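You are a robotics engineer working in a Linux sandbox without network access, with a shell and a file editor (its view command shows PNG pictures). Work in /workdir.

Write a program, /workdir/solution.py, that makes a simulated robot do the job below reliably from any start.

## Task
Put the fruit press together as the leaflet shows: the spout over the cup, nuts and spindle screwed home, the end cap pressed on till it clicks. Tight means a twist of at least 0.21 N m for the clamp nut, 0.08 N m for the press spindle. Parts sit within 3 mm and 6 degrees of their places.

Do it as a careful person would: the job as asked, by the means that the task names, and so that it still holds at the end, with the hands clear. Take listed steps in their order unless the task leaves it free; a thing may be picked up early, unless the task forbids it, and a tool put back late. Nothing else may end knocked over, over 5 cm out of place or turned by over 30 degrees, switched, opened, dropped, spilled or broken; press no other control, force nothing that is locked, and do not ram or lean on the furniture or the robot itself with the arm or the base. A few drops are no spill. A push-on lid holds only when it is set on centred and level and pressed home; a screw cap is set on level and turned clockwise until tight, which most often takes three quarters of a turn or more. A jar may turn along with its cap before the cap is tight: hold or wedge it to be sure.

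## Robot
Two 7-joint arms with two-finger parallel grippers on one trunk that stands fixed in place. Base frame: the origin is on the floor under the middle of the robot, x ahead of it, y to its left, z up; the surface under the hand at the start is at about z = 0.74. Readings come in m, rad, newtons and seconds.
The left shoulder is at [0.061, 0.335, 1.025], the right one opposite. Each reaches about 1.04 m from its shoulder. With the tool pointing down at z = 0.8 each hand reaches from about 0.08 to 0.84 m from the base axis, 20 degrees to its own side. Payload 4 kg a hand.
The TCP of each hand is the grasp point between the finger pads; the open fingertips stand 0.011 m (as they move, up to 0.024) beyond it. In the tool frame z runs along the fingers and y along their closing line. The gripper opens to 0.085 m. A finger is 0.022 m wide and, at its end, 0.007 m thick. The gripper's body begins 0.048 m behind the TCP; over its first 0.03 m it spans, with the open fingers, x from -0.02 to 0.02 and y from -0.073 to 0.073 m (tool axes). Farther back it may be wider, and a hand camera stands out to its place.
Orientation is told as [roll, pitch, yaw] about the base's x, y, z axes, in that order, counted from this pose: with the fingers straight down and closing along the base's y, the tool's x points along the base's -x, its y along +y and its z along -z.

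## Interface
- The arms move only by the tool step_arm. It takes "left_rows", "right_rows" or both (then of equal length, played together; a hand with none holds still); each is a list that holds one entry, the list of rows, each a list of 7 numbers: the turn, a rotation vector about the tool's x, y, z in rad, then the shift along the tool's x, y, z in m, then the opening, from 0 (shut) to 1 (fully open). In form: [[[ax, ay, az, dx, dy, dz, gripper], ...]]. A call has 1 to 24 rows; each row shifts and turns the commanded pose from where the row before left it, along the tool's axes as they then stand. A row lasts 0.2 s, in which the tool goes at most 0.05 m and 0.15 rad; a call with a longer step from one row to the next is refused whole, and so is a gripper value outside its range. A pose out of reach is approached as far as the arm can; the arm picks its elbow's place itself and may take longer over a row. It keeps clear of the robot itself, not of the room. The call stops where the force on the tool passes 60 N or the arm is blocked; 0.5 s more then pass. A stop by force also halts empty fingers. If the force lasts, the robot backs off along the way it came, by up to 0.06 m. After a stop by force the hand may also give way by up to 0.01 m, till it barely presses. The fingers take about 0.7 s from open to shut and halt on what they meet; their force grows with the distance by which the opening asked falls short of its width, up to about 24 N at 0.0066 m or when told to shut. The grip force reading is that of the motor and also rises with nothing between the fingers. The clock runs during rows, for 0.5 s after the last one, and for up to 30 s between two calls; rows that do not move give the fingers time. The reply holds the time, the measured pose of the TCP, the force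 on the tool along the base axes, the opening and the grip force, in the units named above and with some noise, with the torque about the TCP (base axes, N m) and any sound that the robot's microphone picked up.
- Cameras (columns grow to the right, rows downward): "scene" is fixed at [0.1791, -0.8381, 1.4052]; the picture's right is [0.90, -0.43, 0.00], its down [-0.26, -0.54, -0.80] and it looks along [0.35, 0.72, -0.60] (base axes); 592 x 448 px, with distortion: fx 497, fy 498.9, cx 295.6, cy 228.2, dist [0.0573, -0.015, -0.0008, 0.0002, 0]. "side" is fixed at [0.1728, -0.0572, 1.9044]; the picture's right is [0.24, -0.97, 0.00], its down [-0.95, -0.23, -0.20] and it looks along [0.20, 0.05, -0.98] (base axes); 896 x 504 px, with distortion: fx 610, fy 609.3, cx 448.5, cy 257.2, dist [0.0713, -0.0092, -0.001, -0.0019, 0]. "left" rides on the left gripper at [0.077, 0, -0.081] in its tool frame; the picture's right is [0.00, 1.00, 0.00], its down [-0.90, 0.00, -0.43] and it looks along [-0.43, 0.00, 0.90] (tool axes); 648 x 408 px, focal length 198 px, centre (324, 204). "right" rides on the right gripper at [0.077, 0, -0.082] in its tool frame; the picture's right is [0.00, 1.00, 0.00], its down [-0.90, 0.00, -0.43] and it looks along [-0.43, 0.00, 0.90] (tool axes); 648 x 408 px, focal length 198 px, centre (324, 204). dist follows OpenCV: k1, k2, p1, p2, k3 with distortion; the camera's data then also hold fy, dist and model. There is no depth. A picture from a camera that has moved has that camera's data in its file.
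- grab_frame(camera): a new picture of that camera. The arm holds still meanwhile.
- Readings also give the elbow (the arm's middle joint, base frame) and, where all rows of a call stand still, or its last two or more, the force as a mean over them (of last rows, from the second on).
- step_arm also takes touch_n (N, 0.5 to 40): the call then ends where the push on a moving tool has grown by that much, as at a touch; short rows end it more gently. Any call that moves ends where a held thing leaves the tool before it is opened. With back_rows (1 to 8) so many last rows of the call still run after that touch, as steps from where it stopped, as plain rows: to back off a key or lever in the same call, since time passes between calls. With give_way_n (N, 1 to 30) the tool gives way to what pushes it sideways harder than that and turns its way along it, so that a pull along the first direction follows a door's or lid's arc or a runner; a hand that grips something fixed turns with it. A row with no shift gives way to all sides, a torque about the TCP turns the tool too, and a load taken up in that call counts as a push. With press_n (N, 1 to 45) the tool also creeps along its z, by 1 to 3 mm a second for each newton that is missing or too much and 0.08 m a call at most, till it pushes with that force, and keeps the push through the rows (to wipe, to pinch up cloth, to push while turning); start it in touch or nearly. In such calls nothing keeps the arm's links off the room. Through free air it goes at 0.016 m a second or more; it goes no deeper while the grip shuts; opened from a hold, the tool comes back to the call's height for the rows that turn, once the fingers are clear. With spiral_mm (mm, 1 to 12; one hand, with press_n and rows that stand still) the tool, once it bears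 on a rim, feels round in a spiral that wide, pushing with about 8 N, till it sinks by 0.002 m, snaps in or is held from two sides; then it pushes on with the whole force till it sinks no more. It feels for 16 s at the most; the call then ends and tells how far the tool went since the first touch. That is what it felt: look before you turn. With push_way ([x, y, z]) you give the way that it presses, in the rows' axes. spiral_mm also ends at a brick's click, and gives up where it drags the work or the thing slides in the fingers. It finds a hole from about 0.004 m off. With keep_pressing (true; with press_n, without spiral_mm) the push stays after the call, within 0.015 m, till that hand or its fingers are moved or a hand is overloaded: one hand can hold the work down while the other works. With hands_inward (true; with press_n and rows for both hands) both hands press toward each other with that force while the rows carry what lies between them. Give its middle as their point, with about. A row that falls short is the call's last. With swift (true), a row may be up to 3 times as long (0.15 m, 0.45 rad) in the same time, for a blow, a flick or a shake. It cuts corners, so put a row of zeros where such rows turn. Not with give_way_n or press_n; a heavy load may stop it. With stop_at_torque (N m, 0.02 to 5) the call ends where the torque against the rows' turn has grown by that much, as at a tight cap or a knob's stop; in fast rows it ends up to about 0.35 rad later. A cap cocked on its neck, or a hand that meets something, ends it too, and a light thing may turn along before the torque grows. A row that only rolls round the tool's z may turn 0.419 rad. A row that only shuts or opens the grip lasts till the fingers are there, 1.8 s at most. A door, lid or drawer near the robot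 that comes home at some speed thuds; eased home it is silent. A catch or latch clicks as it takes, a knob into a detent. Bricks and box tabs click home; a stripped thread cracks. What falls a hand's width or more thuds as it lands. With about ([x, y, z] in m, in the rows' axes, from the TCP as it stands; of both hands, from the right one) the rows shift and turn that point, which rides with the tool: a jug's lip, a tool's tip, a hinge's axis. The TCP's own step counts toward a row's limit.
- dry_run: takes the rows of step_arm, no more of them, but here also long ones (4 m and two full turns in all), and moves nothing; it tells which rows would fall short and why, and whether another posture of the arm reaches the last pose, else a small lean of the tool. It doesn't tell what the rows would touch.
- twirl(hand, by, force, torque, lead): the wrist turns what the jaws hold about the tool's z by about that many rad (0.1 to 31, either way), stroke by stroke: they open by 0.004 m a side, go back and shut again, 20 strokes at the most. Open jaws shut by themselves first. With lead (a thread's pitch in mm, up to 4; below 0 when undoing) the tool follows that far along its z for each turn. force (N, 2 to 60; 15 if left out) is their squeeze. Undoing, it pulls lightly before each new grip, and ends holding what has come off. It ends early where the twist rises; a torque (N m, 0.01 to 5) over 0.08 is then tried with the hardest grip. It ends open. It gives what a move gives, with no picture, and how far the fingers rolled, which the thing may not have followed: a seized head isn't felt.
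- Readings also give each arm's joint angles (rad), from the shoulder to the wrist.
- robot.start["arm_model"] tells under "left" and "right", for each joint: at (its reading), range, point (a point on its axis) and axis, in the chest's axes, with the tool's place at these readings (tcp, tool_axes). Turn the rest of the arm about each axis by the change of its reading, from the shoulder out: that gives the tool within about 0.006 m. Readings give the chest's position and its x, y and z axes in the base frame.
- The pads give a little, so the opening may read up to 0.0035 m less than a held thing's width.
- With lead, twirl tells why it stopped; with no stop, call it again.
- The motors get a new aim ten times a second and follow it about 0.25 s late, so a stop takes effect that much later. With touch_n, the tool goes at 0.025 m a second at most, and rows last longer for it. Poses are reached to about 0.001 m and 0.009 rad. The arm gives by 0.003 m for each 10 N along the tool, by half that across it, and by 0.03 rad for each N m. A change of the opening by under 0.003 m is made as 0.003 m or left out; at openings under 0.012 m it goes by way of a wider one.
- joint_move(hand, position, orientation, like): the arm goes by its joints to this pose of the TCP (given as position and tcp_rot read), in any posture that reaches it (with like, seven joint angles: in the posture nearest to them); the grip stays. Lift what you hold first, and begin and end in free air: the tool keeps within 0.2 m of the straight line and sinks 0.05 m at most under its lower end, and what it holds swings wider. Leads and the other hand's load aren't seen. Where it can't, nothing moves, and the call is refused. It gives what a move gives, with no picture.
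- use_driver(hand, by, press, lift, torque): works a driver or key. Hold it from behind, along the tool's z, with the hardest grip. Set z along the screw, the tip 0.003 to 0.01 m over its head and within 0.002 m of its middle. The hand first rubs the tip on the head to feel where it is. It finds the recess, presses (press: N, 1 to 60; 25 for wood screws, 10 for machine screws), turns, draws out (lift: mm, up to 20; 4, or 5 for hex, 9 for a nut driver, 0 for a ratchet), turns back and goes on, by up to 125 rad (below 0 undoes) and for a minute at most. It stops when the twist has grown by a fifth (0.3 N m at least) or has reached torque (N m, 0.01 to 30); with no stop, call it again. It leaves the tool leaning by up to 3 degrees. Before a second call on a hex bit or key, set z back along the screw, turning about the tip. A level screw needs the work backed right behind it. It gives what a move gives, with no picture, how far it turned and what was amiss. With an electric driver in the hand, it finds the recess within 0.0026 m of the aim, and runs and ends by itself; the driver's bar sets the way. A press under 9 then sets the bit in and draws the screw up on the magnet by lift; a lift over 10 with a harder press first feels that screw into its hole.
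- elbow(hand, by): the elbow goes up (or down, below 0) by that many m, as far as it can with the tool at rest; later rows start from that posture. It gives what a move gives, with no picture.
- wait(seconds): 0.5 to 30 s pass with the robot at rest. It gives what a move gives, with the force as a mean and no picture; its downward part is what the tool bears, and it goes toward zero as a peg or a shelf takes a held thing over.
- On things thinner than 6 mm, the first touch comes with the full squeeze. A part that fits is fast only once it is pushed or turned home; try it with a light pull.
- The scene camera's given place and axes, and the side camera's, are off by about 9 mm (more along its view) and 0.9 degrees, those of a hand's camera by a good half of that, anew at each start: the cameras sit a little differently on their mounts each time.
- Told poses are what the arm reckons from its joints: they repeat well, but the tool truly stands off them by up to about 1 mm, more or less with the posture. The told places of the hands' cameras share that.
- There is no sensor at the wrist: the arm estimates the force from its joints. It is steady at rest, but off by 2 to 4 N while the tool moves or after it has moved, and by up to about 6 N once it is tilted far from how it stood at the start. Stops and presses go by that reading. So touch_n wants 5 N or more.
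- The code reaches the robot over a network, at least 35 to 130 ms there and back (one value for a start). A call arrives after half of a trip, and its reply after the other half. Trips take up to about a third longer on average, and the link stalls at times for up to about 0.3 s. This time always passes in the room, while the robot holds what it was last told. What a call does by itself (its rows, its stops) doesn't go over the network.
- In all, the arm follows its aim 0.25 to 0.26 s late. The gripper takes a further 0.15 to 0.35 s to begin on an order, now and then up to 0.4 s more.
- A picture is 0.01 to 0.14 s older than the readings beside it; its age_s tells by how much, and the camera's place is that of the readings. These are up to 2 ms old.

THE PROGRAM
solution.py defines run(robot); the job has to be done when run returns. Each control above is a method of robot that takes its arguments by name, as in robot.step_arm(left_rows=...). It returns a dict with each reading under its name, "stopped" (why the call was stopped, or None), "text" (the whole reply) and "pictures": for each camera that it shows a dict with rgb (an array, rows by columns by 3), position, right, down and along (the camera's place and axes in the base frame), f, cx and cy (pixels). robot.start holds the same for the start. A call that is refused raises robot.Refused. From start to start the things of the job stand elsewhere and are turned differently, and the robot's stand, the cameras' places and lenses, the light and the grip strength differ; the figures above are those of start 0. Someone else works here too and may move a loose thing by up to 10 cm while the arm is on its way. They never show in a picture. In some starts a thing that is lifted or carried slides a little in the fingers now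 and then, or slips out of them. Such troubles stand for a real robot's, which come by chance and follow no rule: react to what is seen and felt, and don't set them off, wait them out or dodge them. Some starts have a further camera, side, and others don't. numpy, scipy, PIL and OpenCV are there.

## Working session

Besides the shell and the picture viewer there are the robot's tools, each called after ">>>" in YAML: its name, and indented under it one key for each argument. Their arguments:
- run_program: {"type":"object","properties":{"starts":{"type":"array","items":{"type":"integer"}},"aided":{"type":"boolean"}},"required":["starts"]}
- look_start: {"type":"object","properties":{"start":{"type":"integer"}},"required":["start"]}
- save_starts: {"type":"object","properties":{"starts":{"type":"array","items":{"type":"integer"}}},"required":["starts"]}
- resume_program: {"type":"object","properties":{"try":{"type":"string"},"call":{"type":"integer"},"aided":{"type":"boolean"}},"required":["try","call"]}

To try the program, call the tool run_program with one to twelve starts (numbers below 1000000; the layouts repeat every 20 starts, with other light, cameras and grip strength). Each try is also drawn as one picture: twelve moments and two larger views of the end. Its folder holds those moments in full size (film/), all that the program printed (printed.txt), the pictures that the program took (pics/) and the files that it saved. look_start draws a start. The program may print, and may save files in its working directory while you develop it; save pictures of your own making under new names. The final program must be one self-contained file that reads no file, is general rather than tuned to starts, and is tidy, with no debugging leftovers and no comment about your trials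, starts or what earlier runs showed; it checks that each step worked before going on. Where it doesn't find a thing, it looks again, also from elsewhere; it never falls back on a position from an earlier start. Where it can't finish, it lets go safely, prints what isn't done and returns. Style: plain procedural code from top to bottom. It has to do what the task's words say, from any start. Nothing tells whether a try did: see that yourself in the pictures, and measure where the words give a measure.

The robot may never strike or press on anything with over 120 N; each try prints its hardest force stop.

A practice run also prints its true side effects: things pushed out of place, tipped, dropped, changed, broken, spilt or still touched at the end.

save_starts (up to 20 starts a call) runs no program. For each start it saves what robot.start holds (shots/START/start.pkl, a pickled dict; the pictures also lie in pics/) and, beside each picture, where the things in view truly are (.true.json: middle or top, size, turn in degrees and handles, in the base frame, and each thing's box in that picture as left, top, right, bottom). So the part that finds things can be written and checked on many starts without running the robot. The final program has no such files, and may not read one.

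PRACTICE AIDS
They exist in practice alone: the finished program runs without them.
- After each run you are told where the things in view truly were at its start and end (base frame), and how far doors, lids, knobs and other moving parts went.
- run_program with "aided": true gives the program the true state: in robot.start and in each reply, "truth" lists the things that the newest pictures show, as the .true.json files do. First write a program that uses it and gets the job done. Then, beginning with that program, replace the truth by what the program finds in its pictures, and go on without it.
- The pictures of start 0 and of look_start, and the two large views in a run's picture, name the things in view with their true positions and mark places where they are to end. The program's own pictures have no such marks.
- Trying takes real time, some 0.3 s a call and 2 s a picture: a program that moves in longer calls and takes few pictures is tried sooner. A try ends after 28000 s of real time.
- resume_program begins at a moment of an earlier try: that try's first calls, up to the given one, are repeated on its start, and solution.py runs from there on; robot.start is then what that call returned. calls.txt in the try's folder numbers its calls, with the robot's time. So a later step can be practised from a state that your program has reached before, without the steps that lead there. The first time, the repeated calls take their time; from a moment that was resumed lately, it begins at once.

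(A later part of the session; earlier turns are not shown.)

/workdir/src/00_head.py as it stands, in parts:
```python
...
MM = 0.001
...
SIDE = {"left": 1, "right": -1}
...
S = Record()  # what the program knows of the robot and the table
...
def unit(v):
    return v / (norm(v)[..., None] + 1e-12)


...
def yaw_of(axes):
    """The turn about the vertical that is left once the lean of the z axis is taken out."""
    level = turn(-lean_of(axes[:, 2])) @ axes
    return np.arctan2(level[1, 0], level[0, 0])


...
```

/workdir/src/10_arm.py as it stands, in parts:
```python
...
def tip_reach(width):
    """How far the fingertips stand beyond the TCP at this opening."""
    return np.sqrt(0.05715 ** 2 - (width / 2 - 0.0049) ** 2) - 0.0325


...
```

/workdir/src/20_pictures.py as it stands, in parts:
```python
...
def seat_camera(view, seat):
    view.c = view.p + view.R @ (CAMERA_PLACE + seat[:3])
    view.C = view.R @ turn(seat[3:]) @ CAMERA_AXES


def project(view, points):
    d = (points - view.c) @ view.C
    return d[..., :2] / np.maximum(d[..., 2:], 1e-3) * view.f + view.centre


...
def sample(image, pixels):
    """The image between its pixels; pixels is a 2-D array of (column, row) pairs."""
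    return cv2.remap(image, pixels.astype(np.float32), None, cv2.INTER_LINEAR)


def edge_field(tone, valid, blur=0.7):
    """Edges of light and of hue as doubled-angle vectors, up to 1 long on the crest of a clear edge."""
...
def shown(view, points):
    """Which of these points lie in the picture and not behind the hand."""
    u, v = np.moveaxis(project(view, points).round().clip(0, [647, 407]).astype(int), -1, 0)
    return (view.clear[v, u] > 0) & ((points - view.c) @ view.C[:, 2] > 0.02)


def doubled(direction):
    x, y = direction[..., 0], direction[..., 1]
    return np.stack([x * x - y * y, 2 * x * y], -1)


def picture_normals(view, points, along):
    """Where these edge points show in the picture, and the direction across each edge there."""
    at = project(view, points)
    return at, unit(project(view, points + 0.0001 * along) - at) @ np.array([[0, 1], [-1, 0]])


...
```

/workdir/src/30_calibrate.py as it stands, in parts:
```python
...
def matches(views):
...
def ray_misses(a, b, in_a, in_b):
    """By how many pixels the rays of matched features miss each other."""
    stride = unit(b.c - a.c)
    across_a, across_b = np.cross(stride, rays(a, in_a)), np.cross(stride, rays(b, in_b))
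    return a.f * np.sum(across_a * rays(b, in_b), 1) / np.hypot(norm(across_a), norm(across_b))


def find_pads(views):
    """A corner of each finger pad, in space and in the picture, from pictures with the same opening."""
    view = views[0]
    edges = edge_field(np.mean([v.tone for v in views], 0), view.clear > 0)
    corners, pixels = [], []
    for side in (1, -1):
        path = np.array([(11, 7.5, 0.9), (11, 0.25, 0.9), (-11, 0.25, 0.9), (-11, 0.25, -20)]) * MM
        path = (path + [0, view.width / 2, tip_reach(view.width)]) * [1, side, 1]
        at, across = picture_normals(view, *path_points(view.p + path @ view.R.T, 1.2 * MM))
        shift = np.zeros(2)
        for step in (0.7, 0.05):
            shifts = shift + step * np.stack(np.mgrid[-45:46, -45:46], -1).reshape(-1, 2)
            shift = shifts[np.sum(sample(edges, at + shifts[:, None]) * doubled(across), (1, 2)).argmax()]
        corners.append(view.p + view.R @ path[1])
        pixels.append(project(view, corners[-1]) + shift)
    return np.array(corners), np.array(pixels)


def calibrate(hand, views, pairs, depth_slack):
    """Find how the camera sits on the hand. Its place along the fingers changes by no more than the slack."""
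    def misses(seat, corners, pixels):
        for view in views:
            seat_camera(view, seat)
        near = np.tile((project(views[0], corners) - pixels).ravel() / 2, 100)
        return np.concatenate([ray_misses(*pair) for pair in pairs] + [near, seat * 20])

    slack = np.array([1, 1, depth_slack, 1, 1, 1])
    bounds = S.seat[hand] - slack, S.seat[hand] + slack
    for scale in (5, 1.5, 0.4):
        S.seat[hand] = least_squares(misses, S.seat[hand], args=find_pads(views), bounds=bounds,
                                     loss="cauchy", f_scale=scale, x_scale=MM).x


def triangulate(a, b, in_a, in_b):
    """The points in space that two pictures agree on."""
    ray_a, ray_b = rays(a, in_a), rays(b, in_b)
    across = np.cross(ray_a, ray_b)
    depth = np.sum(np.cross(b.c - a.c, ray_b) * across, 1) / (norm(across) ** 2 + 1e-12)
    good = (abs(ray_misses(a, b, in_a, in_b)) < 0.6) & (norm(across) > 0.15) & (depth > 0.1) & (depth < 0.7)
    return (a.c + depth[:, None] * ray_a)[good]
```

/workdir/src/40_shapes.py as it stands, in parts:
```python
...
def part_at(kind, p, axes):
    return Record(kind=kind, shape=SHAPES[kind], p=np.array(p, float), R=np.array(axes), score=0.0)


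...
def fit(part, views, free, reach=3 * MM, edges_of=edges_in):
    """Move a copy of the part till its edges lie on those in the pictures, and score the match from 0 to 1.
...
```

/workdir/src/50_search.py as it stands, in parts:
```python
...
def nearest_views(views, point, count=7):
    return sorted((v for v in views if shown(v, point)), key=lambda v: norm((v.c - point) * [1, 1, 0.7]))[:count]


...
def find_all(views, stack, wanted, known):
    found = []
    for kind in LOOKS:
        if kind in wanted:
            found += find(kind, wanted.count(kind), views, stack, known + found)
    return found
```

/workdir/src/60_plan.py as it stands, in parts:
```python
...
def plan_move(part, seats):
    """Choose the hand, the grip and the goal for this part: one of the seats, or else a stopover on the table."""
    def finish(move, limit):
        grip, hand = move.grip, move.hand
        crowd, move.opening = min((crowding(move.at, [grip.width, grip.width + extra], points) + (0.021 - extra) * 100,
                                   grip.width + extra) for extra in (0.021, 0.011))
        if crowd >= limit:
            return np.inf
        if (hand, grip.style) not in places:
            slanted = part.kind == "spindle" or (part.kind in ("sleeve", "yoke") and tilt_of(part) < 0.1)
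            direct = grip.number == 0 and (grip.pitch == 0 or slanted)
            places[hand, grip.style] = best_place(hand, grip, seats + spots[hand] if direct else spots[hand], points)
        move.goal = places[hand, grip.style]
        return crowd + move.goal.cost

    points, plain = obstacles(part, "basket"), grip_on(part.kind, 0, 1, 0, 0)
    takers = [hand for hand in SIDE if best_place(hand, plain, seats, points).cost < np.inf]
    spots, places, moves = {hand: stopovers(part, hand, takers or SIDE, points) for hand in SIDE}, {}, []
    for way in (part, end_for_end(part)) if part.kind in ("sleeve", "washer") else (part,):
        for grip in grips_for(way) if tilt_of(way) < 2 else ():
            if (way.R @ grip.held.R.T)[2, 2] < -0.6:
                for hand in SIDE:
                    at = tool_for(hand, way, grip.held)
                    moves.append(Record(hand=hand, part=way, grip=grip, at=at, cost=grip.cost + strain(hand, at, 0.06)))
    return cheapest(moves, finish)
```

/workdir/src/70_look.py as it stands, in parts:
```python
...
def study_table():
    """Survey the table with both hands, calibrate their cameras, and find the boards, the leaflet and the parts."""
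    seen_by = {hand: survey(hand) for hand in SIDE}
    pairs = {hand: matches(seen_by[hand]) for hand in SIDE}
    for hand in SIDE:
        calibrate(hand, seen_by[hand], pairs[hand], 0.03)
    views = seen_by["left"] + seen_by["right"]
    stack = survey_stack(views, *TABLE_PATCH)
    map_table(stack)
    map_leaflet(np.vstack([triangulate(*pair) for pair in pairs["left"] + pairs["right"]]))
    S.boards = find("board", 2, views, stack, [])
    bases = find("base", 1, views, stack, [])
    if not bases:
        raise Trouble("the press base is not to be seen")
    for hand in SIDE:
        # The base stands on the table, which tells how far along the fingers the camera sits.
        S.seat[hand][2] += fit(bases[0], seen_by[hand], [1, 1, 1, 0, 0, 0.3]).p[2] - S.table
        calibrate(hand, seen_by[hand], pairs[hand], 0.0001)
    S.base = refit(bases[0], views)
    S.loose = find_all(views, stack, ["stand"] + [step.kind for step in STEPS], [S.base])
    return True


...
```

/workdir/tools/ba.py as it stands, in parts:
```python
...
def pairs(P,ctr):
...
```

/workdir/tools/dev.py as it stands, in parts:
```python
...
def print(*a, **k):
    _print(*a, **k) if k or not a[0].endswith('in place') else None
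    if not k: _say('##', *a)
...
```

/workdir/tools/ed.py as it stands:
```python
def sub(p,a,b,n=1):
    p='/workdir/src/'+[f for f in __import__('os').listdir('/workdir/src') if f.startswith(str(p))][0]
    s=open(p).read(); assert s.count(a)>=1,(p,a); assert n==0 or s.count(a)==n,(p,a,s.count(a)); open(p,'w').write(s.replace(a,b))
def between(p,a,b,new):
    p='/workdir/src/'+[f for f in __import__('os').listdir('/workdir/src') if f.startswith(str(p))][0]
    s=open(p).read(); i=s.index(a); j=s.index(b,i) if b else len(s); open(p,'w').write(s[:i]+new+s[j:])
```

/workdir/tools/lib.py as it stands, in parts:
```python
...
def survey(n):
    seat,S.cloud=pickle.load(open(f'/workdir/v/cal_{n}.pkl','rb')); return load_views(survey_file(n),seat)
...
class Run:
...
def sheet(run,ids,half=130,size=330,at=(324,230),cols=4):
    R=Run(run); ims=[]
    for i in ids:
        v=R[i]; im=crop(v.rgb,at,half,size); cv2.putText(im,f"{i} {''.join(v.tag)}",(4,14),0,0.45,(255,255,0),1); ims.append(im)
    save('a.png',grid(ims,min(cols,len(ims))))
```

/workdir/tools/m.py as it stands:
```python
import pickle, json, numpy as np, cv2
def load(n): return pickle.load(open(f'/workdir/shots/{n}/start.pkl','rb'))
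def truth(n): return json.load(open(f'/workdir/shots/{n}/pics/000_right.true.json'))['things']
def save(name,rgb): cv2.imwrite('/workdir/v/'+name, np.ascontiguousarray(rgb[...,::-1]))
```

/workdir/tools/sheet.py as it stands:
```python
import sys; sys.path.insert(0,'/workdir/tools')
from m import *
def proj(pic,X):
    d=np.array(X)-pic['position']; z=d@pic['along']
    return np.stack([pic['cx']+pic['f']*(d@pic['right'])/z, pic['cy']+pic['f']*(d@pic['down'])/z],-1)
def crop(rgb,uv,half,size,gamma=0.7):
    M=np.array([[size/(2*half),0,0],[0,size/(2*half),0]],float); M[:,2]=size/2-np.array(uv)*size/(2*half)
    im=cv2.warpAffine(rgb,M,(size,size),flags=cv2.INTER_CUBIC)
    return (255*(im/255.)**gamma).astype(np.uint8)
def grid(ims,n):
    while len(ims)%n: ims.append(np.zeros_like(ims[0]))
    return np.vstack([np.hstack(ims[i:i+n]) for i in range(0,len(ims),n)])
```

View /workdir/v/a.png

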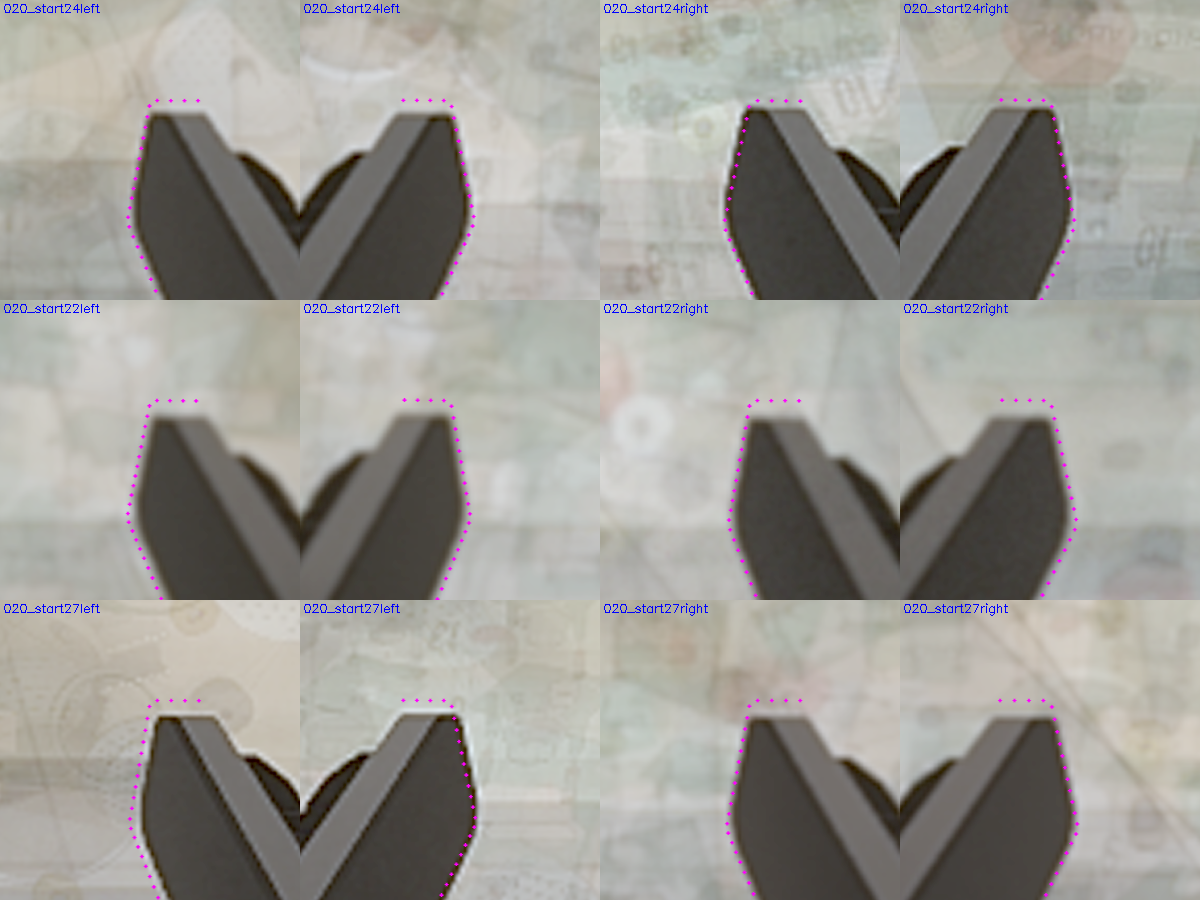

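```bash
cd /workdir && export OMP_NUM_THREADS=1 OPENBLAS_NUM_THREADS=1 && cat > /tmp/c3.py <<'E'
exec(open('/workdir/tools/lib.py').read())
from scipy.optimize import minimize
D=[]
for name in sys.argv[1:]:
    R=Run(name); R.seat=pickle.load(open(f'v/true_seat_{name}.pkl','rb'))
    V=[R[i] for i in range(22)]
    for h in SIDE:
        W=[v for v in V if v.hand==h]; v=W[0]
        D.append((v,edge_field(np.mean([v.tone for v in W],0),v.clear>0)))
grid2=0.15*np.stack(np.mgrid[-20:21,-20:21],-1).reshape(-1,2)
def score(q,report=False):
    tot=0; sh=[]
    for v,edges in D:
        for side in (1,-1):
            path=np.array([(q[0],7.5,0),(q[0],q[1],0),(q[2],q[3],0),(q[4],q[5],-20)])*MM
            path=(path+[0,v.width/2,tip_reach(v.width)])*[1,side,1]
            P=[np.linspace(a,b,n+2)[1:-1] for a,b,n in zip(path,path[1:],(8,14,14))]; A=[np.tile(unit(b-a),(n,1)) for a,b,n in zip(path,path[1:],(8,14,14))]
            at,ac=picture_normals(v,v.p+np.vstack(P)@v.R.T,np.vstack(A)@v.R.T)
            s=np.sum(sample(edges,at+grid2[:,None])*doubled(ac),(1,2)); tot+=s.max(); sh.append(grid2[s.argmax()]*[side,1])
    m=np.mean(sh,0)
    if report: print(q.round(2),tot/len(sh)/36,m,np.std(sh,0))
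    return -tot/len(sh)/36+0.1*np.sum(m**2)
q=np.array([9.1,0.2,-11,0.3,-11,0.3]); score(q,1)
r=minimize(score,q,method='Powell',options=dict(xtol=0.03,ftol=1e-3)); score(r.x,1)
E
python /tmp/c3.py 020_start24 020_start22 020_start27 020_start20 018_start8 018_start1 019_start0 019_start3 019_start5 019_start6
```

```text
[  9.1   0.2 -11.    0.3 -11.    0.3] 0.8750311222681478 [0.034 0.39 ] [0.793 0.729]
[  8.68   0.02 -10.47   0.27 -11.11   0.28] 0.910239820857362 [0.034 0.008] [0.805 0.75 ]
```

```bash
cd /workdir && export OMP_NUM_THREADS=1 OPENBLAS_NUM_THREADS=1 && python - <<'E'
exec(open('tools/ed.py').read())
sub(30,"[(11, 7.5, 0.9), (11, 0.25, 0.9), (-11, 0.25, 0.9), (-11, 0.25, -20)]","[(8.7, 7.5, 0), (8.7, 0, 0), (-10.5, 0.3, 0), (-11, 0.3, -20)]")
E
cat > /tmp/c4.py <<'E'
exec(open('/workdir/tools/lib.py').read())
fmt=lambda s:np.append(s[:3]*1e3,np.degrees(s[3:])).round(2)
for name in sys.argv[1:]:
    R=Run(name); true=pickle.load(open(f'v/true_seat_{name}.pkl','rb')); R[23]; base=S.base; R.seat={h:np.zeros(6) for h in SIDE}
    V=[R[i] for i in range(22)]
    for h in SIDE:
        W=[v for v in V if v.hand==h]; pairs=matches(W); calibrate(h,W,pairs,0.03); e1=S.seat[h]-true[h]
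        S.seat[h][2] += fit(base, W, [1, 1, 1, 0, 0, 0.3]).p[2] - S.table
        calibrate(h,W,pairs,0.0001); c,px=find_pads(W)
        print(name,h,fmt(e1),fmt(S.seat[h]-true[h]),(project(W[0],c)-px).round(1).ravel(),flush=True)
E
(python /tmp/c4.py 020_start24 020_start22 020_start27 020_start20 018_start8 > /tmp/o1 2>&1 &  python /tmp/c4.py 018_start1 019_start0 019_start3 019_start5 019_start6 > /tmp/o2 2>&1; wait); cat /tmp/o1 /tmp/o2
```

```text
020_start24 left [-0.03 -0.11 -0.11 -0.03  0.    0.02] [ 0.29 -0.13 -0.54 -0.03 -0.03  0.02] [-0.3  0.1  0.4 -0.3]
020_start24 right [-0.07  0.28 -1.48 -0.05 -0.04  0.11] [-0.14  0.29 -1.39 -0.05 -0.03  0.11] [ 0.1 -0.2 -0.1  0.2]
020_start22 left [-0.89 -0.42  1.1  -0.02  0.14 -0.15] [ 1.52  0.75 -0.7   0.11 -0.24 -0.05] [-2.8 -0.1  0.3 -0.2]
020_start22 right [ 0.01  0.05  0.94  0.01 -0.03 -0.07] [ 1.45  0.88 -0.47  0.12 -0.23 -0.  ] [-1.9 -0.2  0.4 -0.1]
020_start27 left [ 0.53 -1.58 -0.17 -0.19 -0.08 -0.17] [-0.15 -1.53  0.59 -0.19 -0.02 -0.14] [ 0.5  0.2 -0.7  0.2]
020_start27 right [ 0.54 -0.3  -0.15 -0.11 -0.06 -0.  ] [ 1.27 -0.3  -1.02 -0.1  -0.15 -0.  ] [-0.7 -0.2  0.8 -0.2]
020_start20 left [-0.03  0.09  0.32 -0.01  0.01  0.06] [-0.06  0.08  0.34 -0.01  0.01  0.06] [ 0.1  0.1  0.  -0.1]
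020_start20 right [ 1.14 -0.18  0.42 -0.01 -0.04 -0.09] [ 1.45 -0.2  -0.05 -0.01 -0.06 -0.09] [-0.3  0.1  0.2 -0.4]
018_start8 left [-0.13  0.4  -0.24  0.08  0.04  0.04] [ 0.06  0.4  -0.55  0.08  0.01  0.05] [-0.2 -0.3  0.1  0.2]
018_start8 right [-0.31 -0.03  0.42 -0.01  0.05  0.06] [-0.13 -0.01  0.17 -0.01  0.03  0.07] [-0.2  0.1  0.2 -0.2]
018_start1 left [-0.81 -0.03  0.85  0.    0.12  0.02] [ 0.11 -0.42 -0.21 -0.03  0.03 -0.07] [-0.6 -0.2  1.2  0. ]
018_start1 right [ 0.77 -0.2  -0.16  0.02 -0.09 -0.01] [ 0.81 -0.22 -0.24  0.02 -0.1  -0.01] [ 0.1  0.1  0.1 -0.2]
019_start0 left [-0.71 -0.57  0.9  -0.11  0.06  0.03] [-0.63 -0.58  0.75 -0.11  0.06  0.02] [-0.1  0.2  0.2 -0.3]
019_start0 right [-0.47 -0.02  0.65  0.01 -0.04  0.01] [ 0.44 -0.03 -0.41  0.01 -0.13  0.  ] [-0.8 -0.2  0.8 -0.2]
019_start3 left [-0.77  0.76  0.52 -0.02 -0.07  0.02] [-0.5   0.76  0.14 -0.02 -0.08  0.02] [-0.3 -0.1  0.2 -0.1]
019_start3 right [ 0.64 -0.   -0.14  0.03 -0.08 -0.09] [ 0.67  0.   -0.14  0.03 -0.08 -0.08] [ 0.1 -0.2 -0.1  0.1]
019_start5 left [-0.06 -0.82  0.17 -0.02 -0.09 -0.07] [ 0.29 -0.76 -0.36 -0.01 -0.12 -0.07] [-0.4 -0.2  0.3  0. ]
019_start5 right [ 0.27  0.14  0.02  0.02 -0.05  0.04] [ 0.5   0.17 -0.36  0.03 -0.07  0.03] [-0.2 -0.1  0.3 -0.2]
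019_start6 left [-0.34 -0.05  0.07 -0.02  0.04 -0.  ] [-0.12 -0.03 -0.27 -0.02  0.01 -0.  ] [-0.2 -0.2  0.2 -0.1]
019_start6 right [ 0.91  0.12 -1.33 -0.05 -0.14  0.  ] [ 0.27  0.05 -0.56 -0.06 -0.08 -0.02] [ 0.8  0.1 -0.6  0.3]
```

```bash
cd /workdir && export OMP_NUM_THREADS=1 OPENBLAS_NUM_THREADS=1 && python - <<'E'
exec(open('tools/ed.py').read())
between(30,"def calibrate(","def triangulate",'''def calibrate(hand, views, pairs):
    """Find how the camera sits on the hand, from features seen from several places and from the finger pads."""
    def misses(seat, corners, pixels):
        for view in views:
            seat_camera(view, seat)
        one, other = project(views[0], corners) - pixels
        near = np.tile(np.append(one + other, one - other) / 4, 200)
        return np.concatenate([ray_misses(*pair) for pair in pairs] + [near, seat * 20])

    for scale in (5, 1.5, 0.4):
        S.seat[hand] = least_squares(misses, S.seat[hand], args=find_pads(views), loss="cauchy", f_scale=scale, x_scale=MM).x


''')
sub(70,"calibrate(hand, seen_by[hand], pairs[hand], 0.03)","calibrate(hand, seen_by[hand], pairs[hand])")
between(70,"    for hand in SIDE:\n        # The base stands","    S.loose = find_all(views, stack",'''    S.base = bases[0]
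''')
s=open('/tmp/c4.py').read()
s=s.replace("calibrate(h,W,pairs,0.03)","calibrate(h,W,pairs)").replace("        S.seat[h][2] += fit(base, W, [1, 1, 1, 0, 0, 0.3]).p[2] - S.table\n","").replace("calibrate(h,W,pairs,0.0001); ","").replace("fmt(e1),","")
open('/tmp/c4.py','w').write(s)
E
(python /tmp/c4.py 020_start24 020_start22 020_start27 020_start20 018_start8 > /tmp/o1 2>&1 &  python /tmp/c4.py 018_start1 019_start0 019_start3 019_start5 019_start6 > /tmp/o2 2>&1; wait); cat /tmp/o1 /tmp/o2 | cut -c1-80; for r in runs/01[89]* runs/020*; do grep -B3 -A7 "held thing left" $r/log.txt | grep -E "held |find|left the tool" | grep -v '##' | sed 's/  */ /g' | cut -c1-140 | sed "s#^#${r#runs/} #"; done
```

```text
020_start24 left [-0.03 -0.11 -0.11 -0.03  0.01  0.02] [ 0.   0.2  0.1 -0.2]
020_start24 right [-0.07  0.28 -1.48 -0.05 -0.04  0.11] [-0.1 -0.3  0.   0.2]
020_start22 left [-0.89 -0.42  1.09 -0.02  0.14 -0.15] [ 0.  -0.1  0.1  0.1]
020_start22 right [ 0.01  0.05  0.94  0.01 -0.03 -0.07] [ 0.  -0.1 -0.1  0.1]
020_start27 left [ 0.55 -1.56 -0.19 -0.19 -0.09 -0.17] [ 0.   0.  -0.1  0.1]
020_start27 right [ 0.59 -0.3  -0.2  -0.11 -0.07 -0.  ] [0.  0.  0.1 0. ]
020_start20 left [-0.03  0.09  0.32 -0.01  0.01  0.05] [-0.1  0.1  0.  -0.1]
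020_start20 right [ 1.14 -0.18  0.42 -0.01 -0.04 -0.09] [ 0.1  0.2 -0.1 -0.2]
018_start8 left [-0.13  0.4  -0.24  0.08  0.04  0.04] [ 0.1 -0.2 -0.1  0.2]
018_start8 right [-0.27 -0.    0.4  -0.01  0.04  0.07] [ 0.   0.2  0.1 -0.2]
018_start1 left [-0.81 -0.03  0.85  0.    0.12  0.02] [-0.1 -0.1  0.   0.1]
018_start1 right [ 0.75 -0.22 -0.13  0.02 -0.09 -0.01] [ 0.1  0.2  0.  -0.2]
019_start0 left [-0.71 -0.57  0.9  -0.11  0.06  0.03] [ 0.   0.2  0.  -0.1]
019_start0 right [-0.47 -0.02  0.65  0.01 -0.04  0.01] [ 0.1 -0.1 -0.1  0. ]
019_start3 left [-0.78  0.76  0.52 -0.02 -0.07  0.02] [-0.1  0.1 -0.1  0. ]
019_start3 right [ 0.64 -0.   -0.13  0.03 -0.08 -0.09] [ 0.1 -0.2 -0.1  0.1]
019_start5 left [-0.06 -0.82  0.17 -0.02 -0.09 -0.07] [ 0.  -0.2 -0.1  0.1]
019_start5 right [ 0.27  0.15  0.02  0.02 -0.05  0.04] [0.1 0.1 0.  0.1]
019_start6 left [-0.34 -0.05  0.07 -0.02  0.04 -0.  ] [0.  0.  0.  0.1]
019_start6 right [ 0.91  0.13 -1.33 -0.05 -0.14  0.  ] [-0.1 -0.2 -0.1  0.2]
019_start0 [941|147] step_arm {} [492.2 50.3 972.7] F [0.7, 0.7, 0.4] Tz -0.33 w 0.025 ['stopped in row 3 (right hand): the held thing left the tool; t
019_start0 [989|152] step_arm {} [493.7 52.9 974.5] F [-0.2, 1.6, -1.1] Tz 0.04 w 0.032 ['stopped in row 3 (left hand): the held thing left the tool; t
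019_start0 [1037|157] step_arm {} [494.1 51.4 969.1] F [1.0, 2.6, -0.3] Tz -0.24 w 0.0293 ['stopped in row 2 (right hand): the held thing left the tool
019_start0 [1082|162] step_arm {} [494.8 52.1 971.7] F [0.8, 1.8, -0.6] Tz 0.02 w 0.0257 ['stopped in row 3 (left hand): the held thing left the tool; 
019_start0 [1140|168] step_arm {} [495.4 52. 969.3] F [-0.2, 1.5, 0.7] Tz -0.1 w 0.0308 ['stopped in row 3 (right hand): the held thing left the tool; 
019_start0 [1221|180] step_arm {} [494. 48.9 962.1] F [0.7, 1.1, 0.2] Tz 0.15 w 0.0289 ['stopped in row 2 (left hand): the held thing left the tool; th
019_start0 [1269|185] step_arm {} [495.8 49.6 970.5] F [0.6, -0.5, 0.8] Tz -0.17 w 0.0285 ['stopped in row 3 (right hand): the held thing left the tool
019_start0 [1315|190] step_arm {} [492.8 52.5 972.1] F [-0.3, 1.0, -0.9] Tz -0.07 w 0.0316 ['stopped in row 3 (left hand): the held thing left the tool
019_start0 [1366|195] step_arm {} [494.2 49.9 970.4] F [0.5, 0.5, 0.1] Tz -0.21 w 0.0238 ['stopped in row 3 (right hand): the held thing left the tool;
019_start0 [1414|200] step_arm {} [494.1 51.9 972.1] F [1.1, 0.8, -0.6] Tz 0.17 w 0.0304 ['stopped in row 3 (left hand): the held thing left the tool; 
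019_start0 [1446|205] step_arm {} [493.4 49.7 975.7] F [1.1, 1.7, -0.9] Tz 0.02 w 0.0261 ['stopped in row 3 (left hand): the held thing left the tool; 
019_start0 [1499|210] step_arm {} [492.3 49.7 969.8] F [-0.6, 1.9, 1.9] Tz -0.2 w 0.0289 ['stopped in row 3 (right hand): the held thing left the tool;
019_start5 [183|36] held tray@[683.7 499.4 748.7] tilt 10 s0.00 err[-0.3 2.6 2.5] T10 dyaw-2.4 off [ 0.6 -0.5 0.3] w2.7
019_start5 [187|36] step_arm {} [643. 481.9 886.9] F [-0.6, 1.6, 0.3] Tz 0.17 w 0.0 ['stopped in row 5 (left hand): the held thing left the tool; the c
019_start5 [202|41] find tray ['tray@[671. 500.3 748.9] tilt 11 s0.56 err[-0.7 1.5 1.6] T11 dyaw-0.6']
019_start5 [552|104] held washer@[ 490.5 -156.4 750.1] tilt 0 s0.00 err[1.5 0.6 0.1] T0 off [ 0. -0.5 0.2] w22.4
019_start5 [556|104] step_arm {} [517.9 -67.7 856.9] F [0.7, -2.1, -3.0] Tz 0.07 w 0.0 ['stopped in row 7 (left hand): the held thing left the tool; th
019_start5 [602|113] find washer ['washer@[ 406.8 -292.9 748.5] tilt 52 s0.51 err[-0.3 -0.1 0. ] T49']
019_start6 [860|132] held spindle@[ 473.1 -166.3 762.7] tilt 90 s0.00 err[-1.3 0.2 -1.3] T90 off [ 1.1 -0. 0.1] w27.6
019_start6 [866|132] step_arm {} [466.7 -36.4 918.4] F [-0.2, 0.2, -0.7] Tz -0.17 w 0.0 ['stopped in row 12 (left hand): the held thing left the tool; 
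019_start6 [900|137] find spindle ['spindle@[453.2 -75.8 764. ] tilt 90 s0.30 err[-0.1 -0.7 -0. ] T90']
019_start6 [989|144] held spindle@[453.2 -74.7 763.8] tilt 90 s0.00 err[-0.1 0.2 -0.3] T90 off [ 0.4 -0.1 -0.3] w27.6
019_start6 [994|144] step_arm {} [441.4 -31. 948.3] F [2.2, 0.1, 0.3] Tz 0.01 w 0.0 ['stopped in row 9 (left hand): the held thing left the tool; the c
019_start6 [1027|149] find spindle ['spindle@[ 457.4 -101.4 764. ] tilt 90 s0.29 err[ 0.2 0.1 -0. ] T90']
020_start27 [382|68] held sleeve@[ 489.6 -246. 750.4] tilt 0 s0.00 err[ 0.7 -1. 0.4] T1 off [0.6 0.6 0.2] w20.4
020_start27 [386|68] step_arm {} [ 490.8 -229.3 877.1] F [-0.1, -1.2, -0.9] Tz -0.12 w 0.0 ['stopped in row 4 (right hand): the held thing left the tool
020_start27 [582|103] held washer@[ 400.5 -249.5 750.1] tilt 0 s0.00 err[0.5 0.5 0.1] T0 off [-0.7 0.5 0.1] w22.1
020_start27 [587|103] step_arm {} [ 492. -103.7 960.9] F [-1.4, -0.4, -0.4] Tz -0.14 w 0.0 ['heard: thud', 'stopped in row 13 (right hand): the held thi
```

```bash
cd /workdir && grep -E "attempt|cap|##" runs/020_start22/log.txt | sed -n '/attempt cap/,$p' | sed 's/  */ /g' | cut -c1-170; sed -n '/attempt spindle/,/attempt wheel/p' runs/020_start22/log.txt | sed 's/  */ /g' | cut -c1-170
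```

```text
[1266|175] == attempt cap t=1265.80 real 2062
[1279|175] plan cap@[ 398.4 -189.2 750. ] tilt 0 s0.51 err[ 1.4 -0.2 0. ] T0 left seat c0.2 lean0/0 yaw195/151 st0,0,0,0 o21
[1291|177] ## cap: the cap is not where it was
[1294|177] == attempt cap t=1293.70 real 2088
[1319|182] find cap ['cap@[ 398.7 -111.2 750. ] tilt 0 s0.52 err[0.7 0.8 0. ] T0']
[1329|182] plan cap@[ 398.7 -111.2 750. ] tilt 0 s0.52 err[0.7 0.8 0. ] T0 left seat c0.0 lean0/0 yaw135/181 st0,0,0,0 o21
[1342|184] track cap@[ 398.4 -113.1 750. ] tilt 0 s0.52 err[ 0.4 -1.1 0. ] T0 last 0.53
[1342|184] plan cap@[ 398.4 -113.1 750. ] tilt 0 s0.52 err[ 0.4 -1.1 0. ] T0 left seat c0.0 lean0/0 yaw135/181 st0,0,0,0 o21
[1344|185] track cap@[ 398.2 -113. 750. ] tilt 0 s0.52 err[ 0.2 -1. 0. ] T0 last 0.58
[1348|186] track cap@[ 397.9 -112.9 750. ] tilt 0 s0.52 err[-0.1 -0.9 0. ] T0 last 0.59
[1350|187] held cap@[ 397.2 -113.7 749.8] tilt 0 s0.00 err[ 0.3 -0.7 -0.2] T0 off [ 0.5 1. -0.2] w17.7
[1357|188] held cap@[471.8 144.5 964.2] tilt 0 s0.00 err[ 0.8 -0.5 0.2] T0 off [ 0.5 1. -0.2] w17.7
[1384|190] seat True cap@[473.4 143.8 939.9] tilt 0 s0.00 err[ 1.5 -0.2 -0.1] T0 miss [ 0.7 -0.3 0.9]
[1384|190] ## cap: in place
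[674|115] == attempt spindle t=673.90 real 900
[674|115] plan spindle@[ 476.9 -162.3 764. ] tilt 90 s0.16 err[ 2.2 1.4 -0. ] T90 left RELAY [354.1 -94.1 782.6] c28.3 lean0/0 yaw130/71 st2,-90,0,0 o21
[700|119] track spindle@[ 475.3 -165.3 764. ] tilt 90 s0.16 err[ 0.6 -1.6 -0. ] T90 last 0.30
[700|119] plan spindle@[ 475.3 -165.3 764. ] tilt 90 s0.16 err[ 0.6 -1.6 -0. ] T90 left RELAY [354.1 -94.1 782.6] c28.6 lean0/0 yaw131/71 st2,-90,0,0 o21
[715|120] track spindle@[ 475.5 -165.1 764. ] tilt 90 s0.16 err[ 0.5 -1.6 -0. ] T90 last 0.34
[719|120] feel left 0.1 xy [ 0.5 -1. ] F [2.5, -2.7, 1.6] 
[720|121] track spindle@[ 475.6 -165.2 764. ] tilt 90 s0.16 err[ 0.9 -1.5 -0. ] T90 last 0.26
[723|121] ## spindle: the fingers did not shut on the spindle as they should
[726|121] == attempt spindle t=725.60 real 969
[750|121] plan spindle@[ 475.6 -165.2 764. ] tilt 90 s0.16 err[ 0.9 -1.5 -0. ] T90 right RELAY [354.1 -94.1 782.6] c28.8 lean0/0 yaw-49/-109 st2,90,0,0 o21
[764|125] track spindle@[ 474.4 -161.4 764. ] tilt 90 s0.16 err[ 0. 0.8 -0. ] T90 last 0.27
[764|125] plan spindle@[ 474.4 -161.4 764. ] tilt 90 s0.16 err[ 0. 0.8 -0. ] T90 right RELAY [354.1 -94.1 782.6] c28.8 lean0/0 yaw-44/-109 st2,90,0,0 o21
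[779|126] track spindle@[ 474.3 -161.4 764. ] tilt 90 s0.16 err[ 0. 1. -0.] T90 last 0.30
[783|126] feel left 4.6 xy [0.6 0.4] F [-0.5, -0.7, 3.7] stop
[784|127] track spindle@[ 473.9 -161. 764. ] tilt 90 s0.16 err[-0.1 1.5 -0. ] T90 last 0.30
[784|127] ## spindle: something is in the way of the fingers beside the spindle
[786|127] == attempt spindle t=786.30 real 1041
[786|127] plan spindle@[ 473.9 -161. 764. ] tilt 90 s0.16 err[-0.1 1.5 -0. ] T90 right RELAY [353.3 -63.8 784.6] c34.8 lean0/0 yaw-225/-288 st2,-90,2,0 o11
[807|131] track spindle@[ 474.8 -163.6 764. ] tilt 90 s0.16 err[ 0.5 -1.3 -0. ] T90 last 0.24
[807|131] ## spindle: no way to take the spindle was found
[813|131] == attempt spindle t=812.70 real 1072
[824|136] find spindle ['spindle@[ 475. -163.5 763.9] tilt 90 s0.24 err[ 0.6 -1.3 -0.1] T90']
[846|136] plan spindle@[ 475. -163.5 763.9] tilt 90 s0.24 err[ 0.6 -1.3 -0.1] T90 left RELAY [354.1 -94.1 782.6] c28.6 lean0/0 yaw136/71 st2,-90,0,0 o21
[862|140] track spindle@[ 474.8 -163.9 763.9] tilt 90 s0.24 err[ 0.6 -1.4 -0.1] T90 last 0.24
[862|140] plan spindle@[ 474.8 -163.9 763.9] tilt 90 s0.24 err[ 0.6 -1.4 -0.1] T90 left RELAY [354.1 -94.1 782.6] c28.6 lean0/0 yaw136/71 st2,-90,0,0 o21
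[876|141] track spindle@[ 474.8 -164. 763.9] tilt 90 s0.24 err[ 0.6 -1.6 -0.1] T90 last 0.31
[880|141] feel left 4.2 xy [-0.1 0.7] F [0.0, -1.4, 1.2] stop
[881|142] track spindle@[ 474.8 -164.4 763.9] tilt 90 s0.24 err[ 0.8 -1.8 -0.1] T90 last 0.26
[881|142] ## spindle: something is in the way of the fingers beside the spindle
[884|142] == attempt spindle t=883.60 real 1163
[902|142] plan spindle@[ 474.8 -164.4 763.9] tilt 90 s0.24 err[ 0.8 -1.8 -0.1] T90 right RELAY [353.3 -63.8 784.6] c34.3 lean0/0 yaw-45/-108 st2,90,2,0 o11
[915|146] track spindle@[ 474.4 -161.6 763.9] tilt 90 s0.24 err[ 0.1 0.7 -0.1] T90 last 0.28
[915|146] plan spindle@[ 474.4 -161.6 763.9] tilt 90 s0.24 err[ 0.1 0.7 -0.1] T90 right RELAY [353.3 -63.8 784.6] c34.3 lean0/0 yaw-44/-108 st2,90,2,0 o11
[925|147] track spindle@[ 474.4 -161.5 763.9] tilt 90 s0.24 err[ 0.2 0.9 -0.1] T90 last 0.31
[930|147] feel left 0.1 xy [-0.5 -0.6] F [0.7, 0.5, 0.4] 
[931|148] track spindle@[ 476. -163.3 759.9] tilt 87 s0.24 err[ 1.9 -0.8 -2.2] T90 last 0.23
[932|149] held spindle@[ 475.1 -162.9 762.3] tilt 90 s0.00 err[ 1.1 -0.3 -1.9] T90 off [-1.5 -0.1 2.3] w12.0
[938|150] held spindle@[ 334.1 -124.6 783.9] tilt 90 s0.00 err[ 0.2 -0.8 -2. ] T90 off [-1.5 -0.1 2.3] w12.0
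[941|150] feel left 3.0 xy [0.2 0.6] F [0.7, 0.7, 2.2] stop
[945|150] == attempt spindle t=945.00 real 1245
[945|150] plan spindle@[ 334.2 -124.2 763.9] tilt 90 s0.00 err[ 0.3 -0.4 -22.1] T90 right seat c10.1 lean30/60 yaw-108/-164 st0,60,0,4 o21
[984|154] track spindle@[ 333.5 -122. 763.9] tilt 90 s0.00 err[ 1.5 0.8 -0.1] T90 last 0.31
[984|154] plan spindle@[ 333.5 -122. 763.9] tilt 90 s0.00 err[ 1.5 0.8 -0.1] T90 right seat c10.1 lean30/60 yaw-108/-164 st0,60,0,4 o21
[1016|155] track spindle@[ 333.2 -122. 763.9] tilt 90 s0.00 err[ 1.4 0.8 -0.1] T90 last 0.37
[1020|155] feel left 0.1 xy [ 0.2 -0.4] F [-0.3, -0.2, 0.2] 
[1021|156] track spindle@[ 332.7 -121.8 763.9] tilt 90 s0.00 err[ 1.3 0.8 -0.1] T90 last 0.39
[1023|157] held spindle@[ 333.2 -122. 763.8] tilt 90 s0.00 err[ 1.5 0.7 -0.3] T90 off [0.7 0.7 0. ] w27.2
[1031|158] held spindle@[472.9 144.2 924.9] tilt 0 s0.00 err[ 0.1 -0.9 1.4] T0 off [0.7 0.7 0. ] w27.2
[1031|158] press base@[472.4 144.8 740. ] tilt 0 s0.36 err[-0.6 0.3 0.5] T0 dyaw0.4
[1041|158] feel left 21.0 xy [ 0.5 -0.3] F [2.3, 3.3, -0.6] stop
[1050|160] press base@[473.2 143.9 740. ] tilt 0 s0.56 err[ 0.2 -0.6 0.5] T0 dyaw0.3
[1050|160] seat False spindle@[475. 144.4 891.7] tilt 1 s0.00 err[ 1.3 -0.8 0.2] T0 miss [ 1.8 0.4 15.7]
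[1050|160] == attempt spindle t=1049.60 real 1436
[1061|160] plan spindle@[475. 144.4 891.7] tilt 1 s0.00 err[ 1.3 -0.8 0.2] T0 left seat c0.0 lean1/0 yaw149/151 st0,0,0,0 o21
[1070|162] track spindle@[474.1 144. 892.1] tilt 0 s0.00 err[ 1.1 -1. 0.6] T0 last 0.40
[1070|162] plan spindle@[474.1 144. 892.1] tilt 0 s0.00 err[ 1.1 -1. 0.6] T0 left seat c0.0 lean0/0 yaw151/151 st0,0,0,0 o21
[1073|163] track spindle@[474.1 143.9 892. ] tilt 0 s0.00 err[ 1.1 -1.1 0.5] T0 last 0.34
[1077|163] feel left 0.5 xy [ 0.5 -0.5] F [-0.5, -0.8, 1.4] 
[1078|164] track spindle@[473.4 143.9 890.6] tilt 0 s0.00 err[ 0.4 -1.1 -0.9] T0 last 0.42
[1080|165] held spindle@[473.8 142.4 891.8] tilt 0 s0.00 err[ 0.8 -1.5 0.3] T0 off [-0.4 1.3 0.9] w27.2
[1083|165] feel left 19.3 xy [ 0.8 -0.4] F [-0.2, -1.7, 2.0] stop
[1146|165] twirl {'by': 16} [472.5 145.4 943.6] F [0.6, -1.6, 1.2] Tz 0.19 w 0.0416 ['fingers rolled: 16.005', 'strokes: 6']
[1200|165] twirl {'by': 16} [472.8 144.9 938.7] F [-1.0, -1.2, 0.8] Tz -0.04 w 0.042 ['fingers rolled: 8.936', 'strokes: 5', 'stopped: the twist at the wrist rose to the 
[1207|167] press base@[472.3 144.9 740. ] tilt 0 s0.57 err[-0.7 0.4 0.5] T0 dyaw0.3
[1207|167] seat True spindle@[471.5 145. 876.6] tilt 1 s0.00 err[-2.3 -0.1 1.1] T0 miss [-0.8 0.1 0.6]
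[1207|167] ## spindle: in place
[1207|167] == attempt wheel t=1207.40 real 1919
```

```bash
cd /workdir && export OMP_NUM_THREADS=1 && python - <<'E'
exec(open('/workdir/tools/lib.py').read())
sheet('020_start22',[118,119,120,121,126,127,141,142,174,175,176,177],half=70,size=310,at=(324,215))
E
```

```text
(no output)
```

View /workdir/v/a.png

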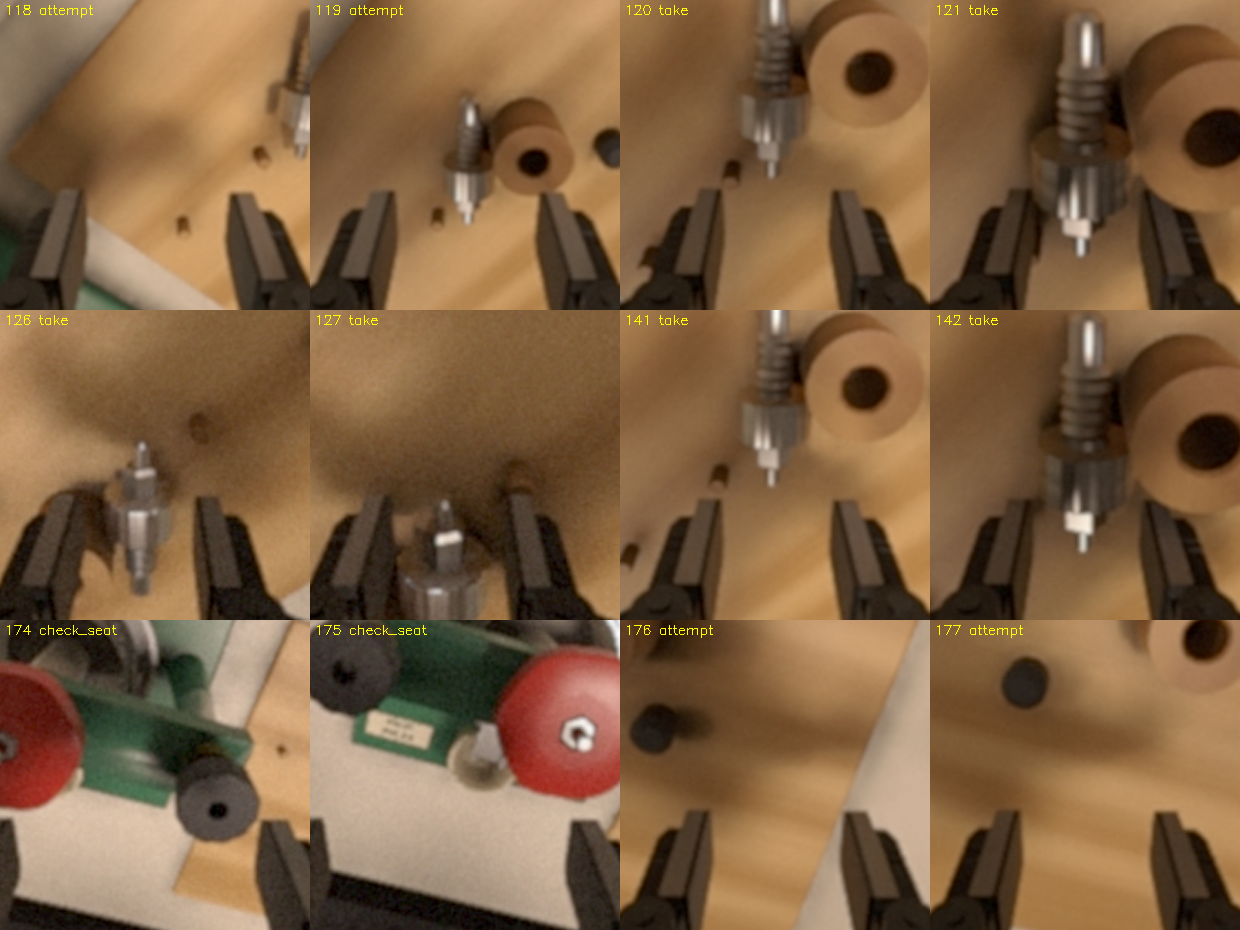

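```bash
cd /workdir && export OMP_NUM_THREADS=1 && cat > /tmp/pg.py <<'E'
exec(open('/workdir/tools/lib.py').read())
ims=[]
for n in map(int,sys.argv[1:]):
    V=survey(n); F=pickle.load(open(f'v/found{n}.pkl','rb'))[0]; F=[part_at(*f[:3]) for f in F]
    b=min(F[-2:],key=lambda b:b.p[1]); st=[p for p in F if p.kind=='stand']
    print(n,(b.p*1e3).round(),np.degrees(yaw_of(b.R)).round(),st and ((st[0].p-b.p)*1e3).round())
    g=np.stack(np.mgrid[0.15:-0.15:400j,0.15:-0.15:400j],-1); P=np.dstack([g+b.p[:2],np.full((400,400),0.755)])
    W=nearest_views(V,b.p,5); acc=sum(sample(v.tone,project(v,P))*shown(v,P)[...,None] for v in W)/(sum(shown(v,P)[...,None]*1.0 for v in W)+1e-6)
    im=(acc**2*220).clip(0,255).astype(np.uint8); cv2.putText(im,str(n),(3,12),0,0.5,(0,0,255),1); ims.append(im)
save('a.png',grid(ims,3))
E
python /tmp/pg.py 0 2 4 7 11 13
```

```text
0 [ 496. -285.  740.] 88.0 [ 39. -27.  10.]
2 [ 398. -139.  740.] 0.0 [ 40. -25.  10.]
4 [ 447. -190.  740.] 0.0 [ 40. -25.  10.]
7 [ 448. -290.  740.] -0.0 [ 40. -25.  10.]
11 [ 398. -189.  740.] -0.0 [ 40. -25.  10.]
13 [ 447. -189.  740.] 0.0 [ 41. -26.  10.]
```

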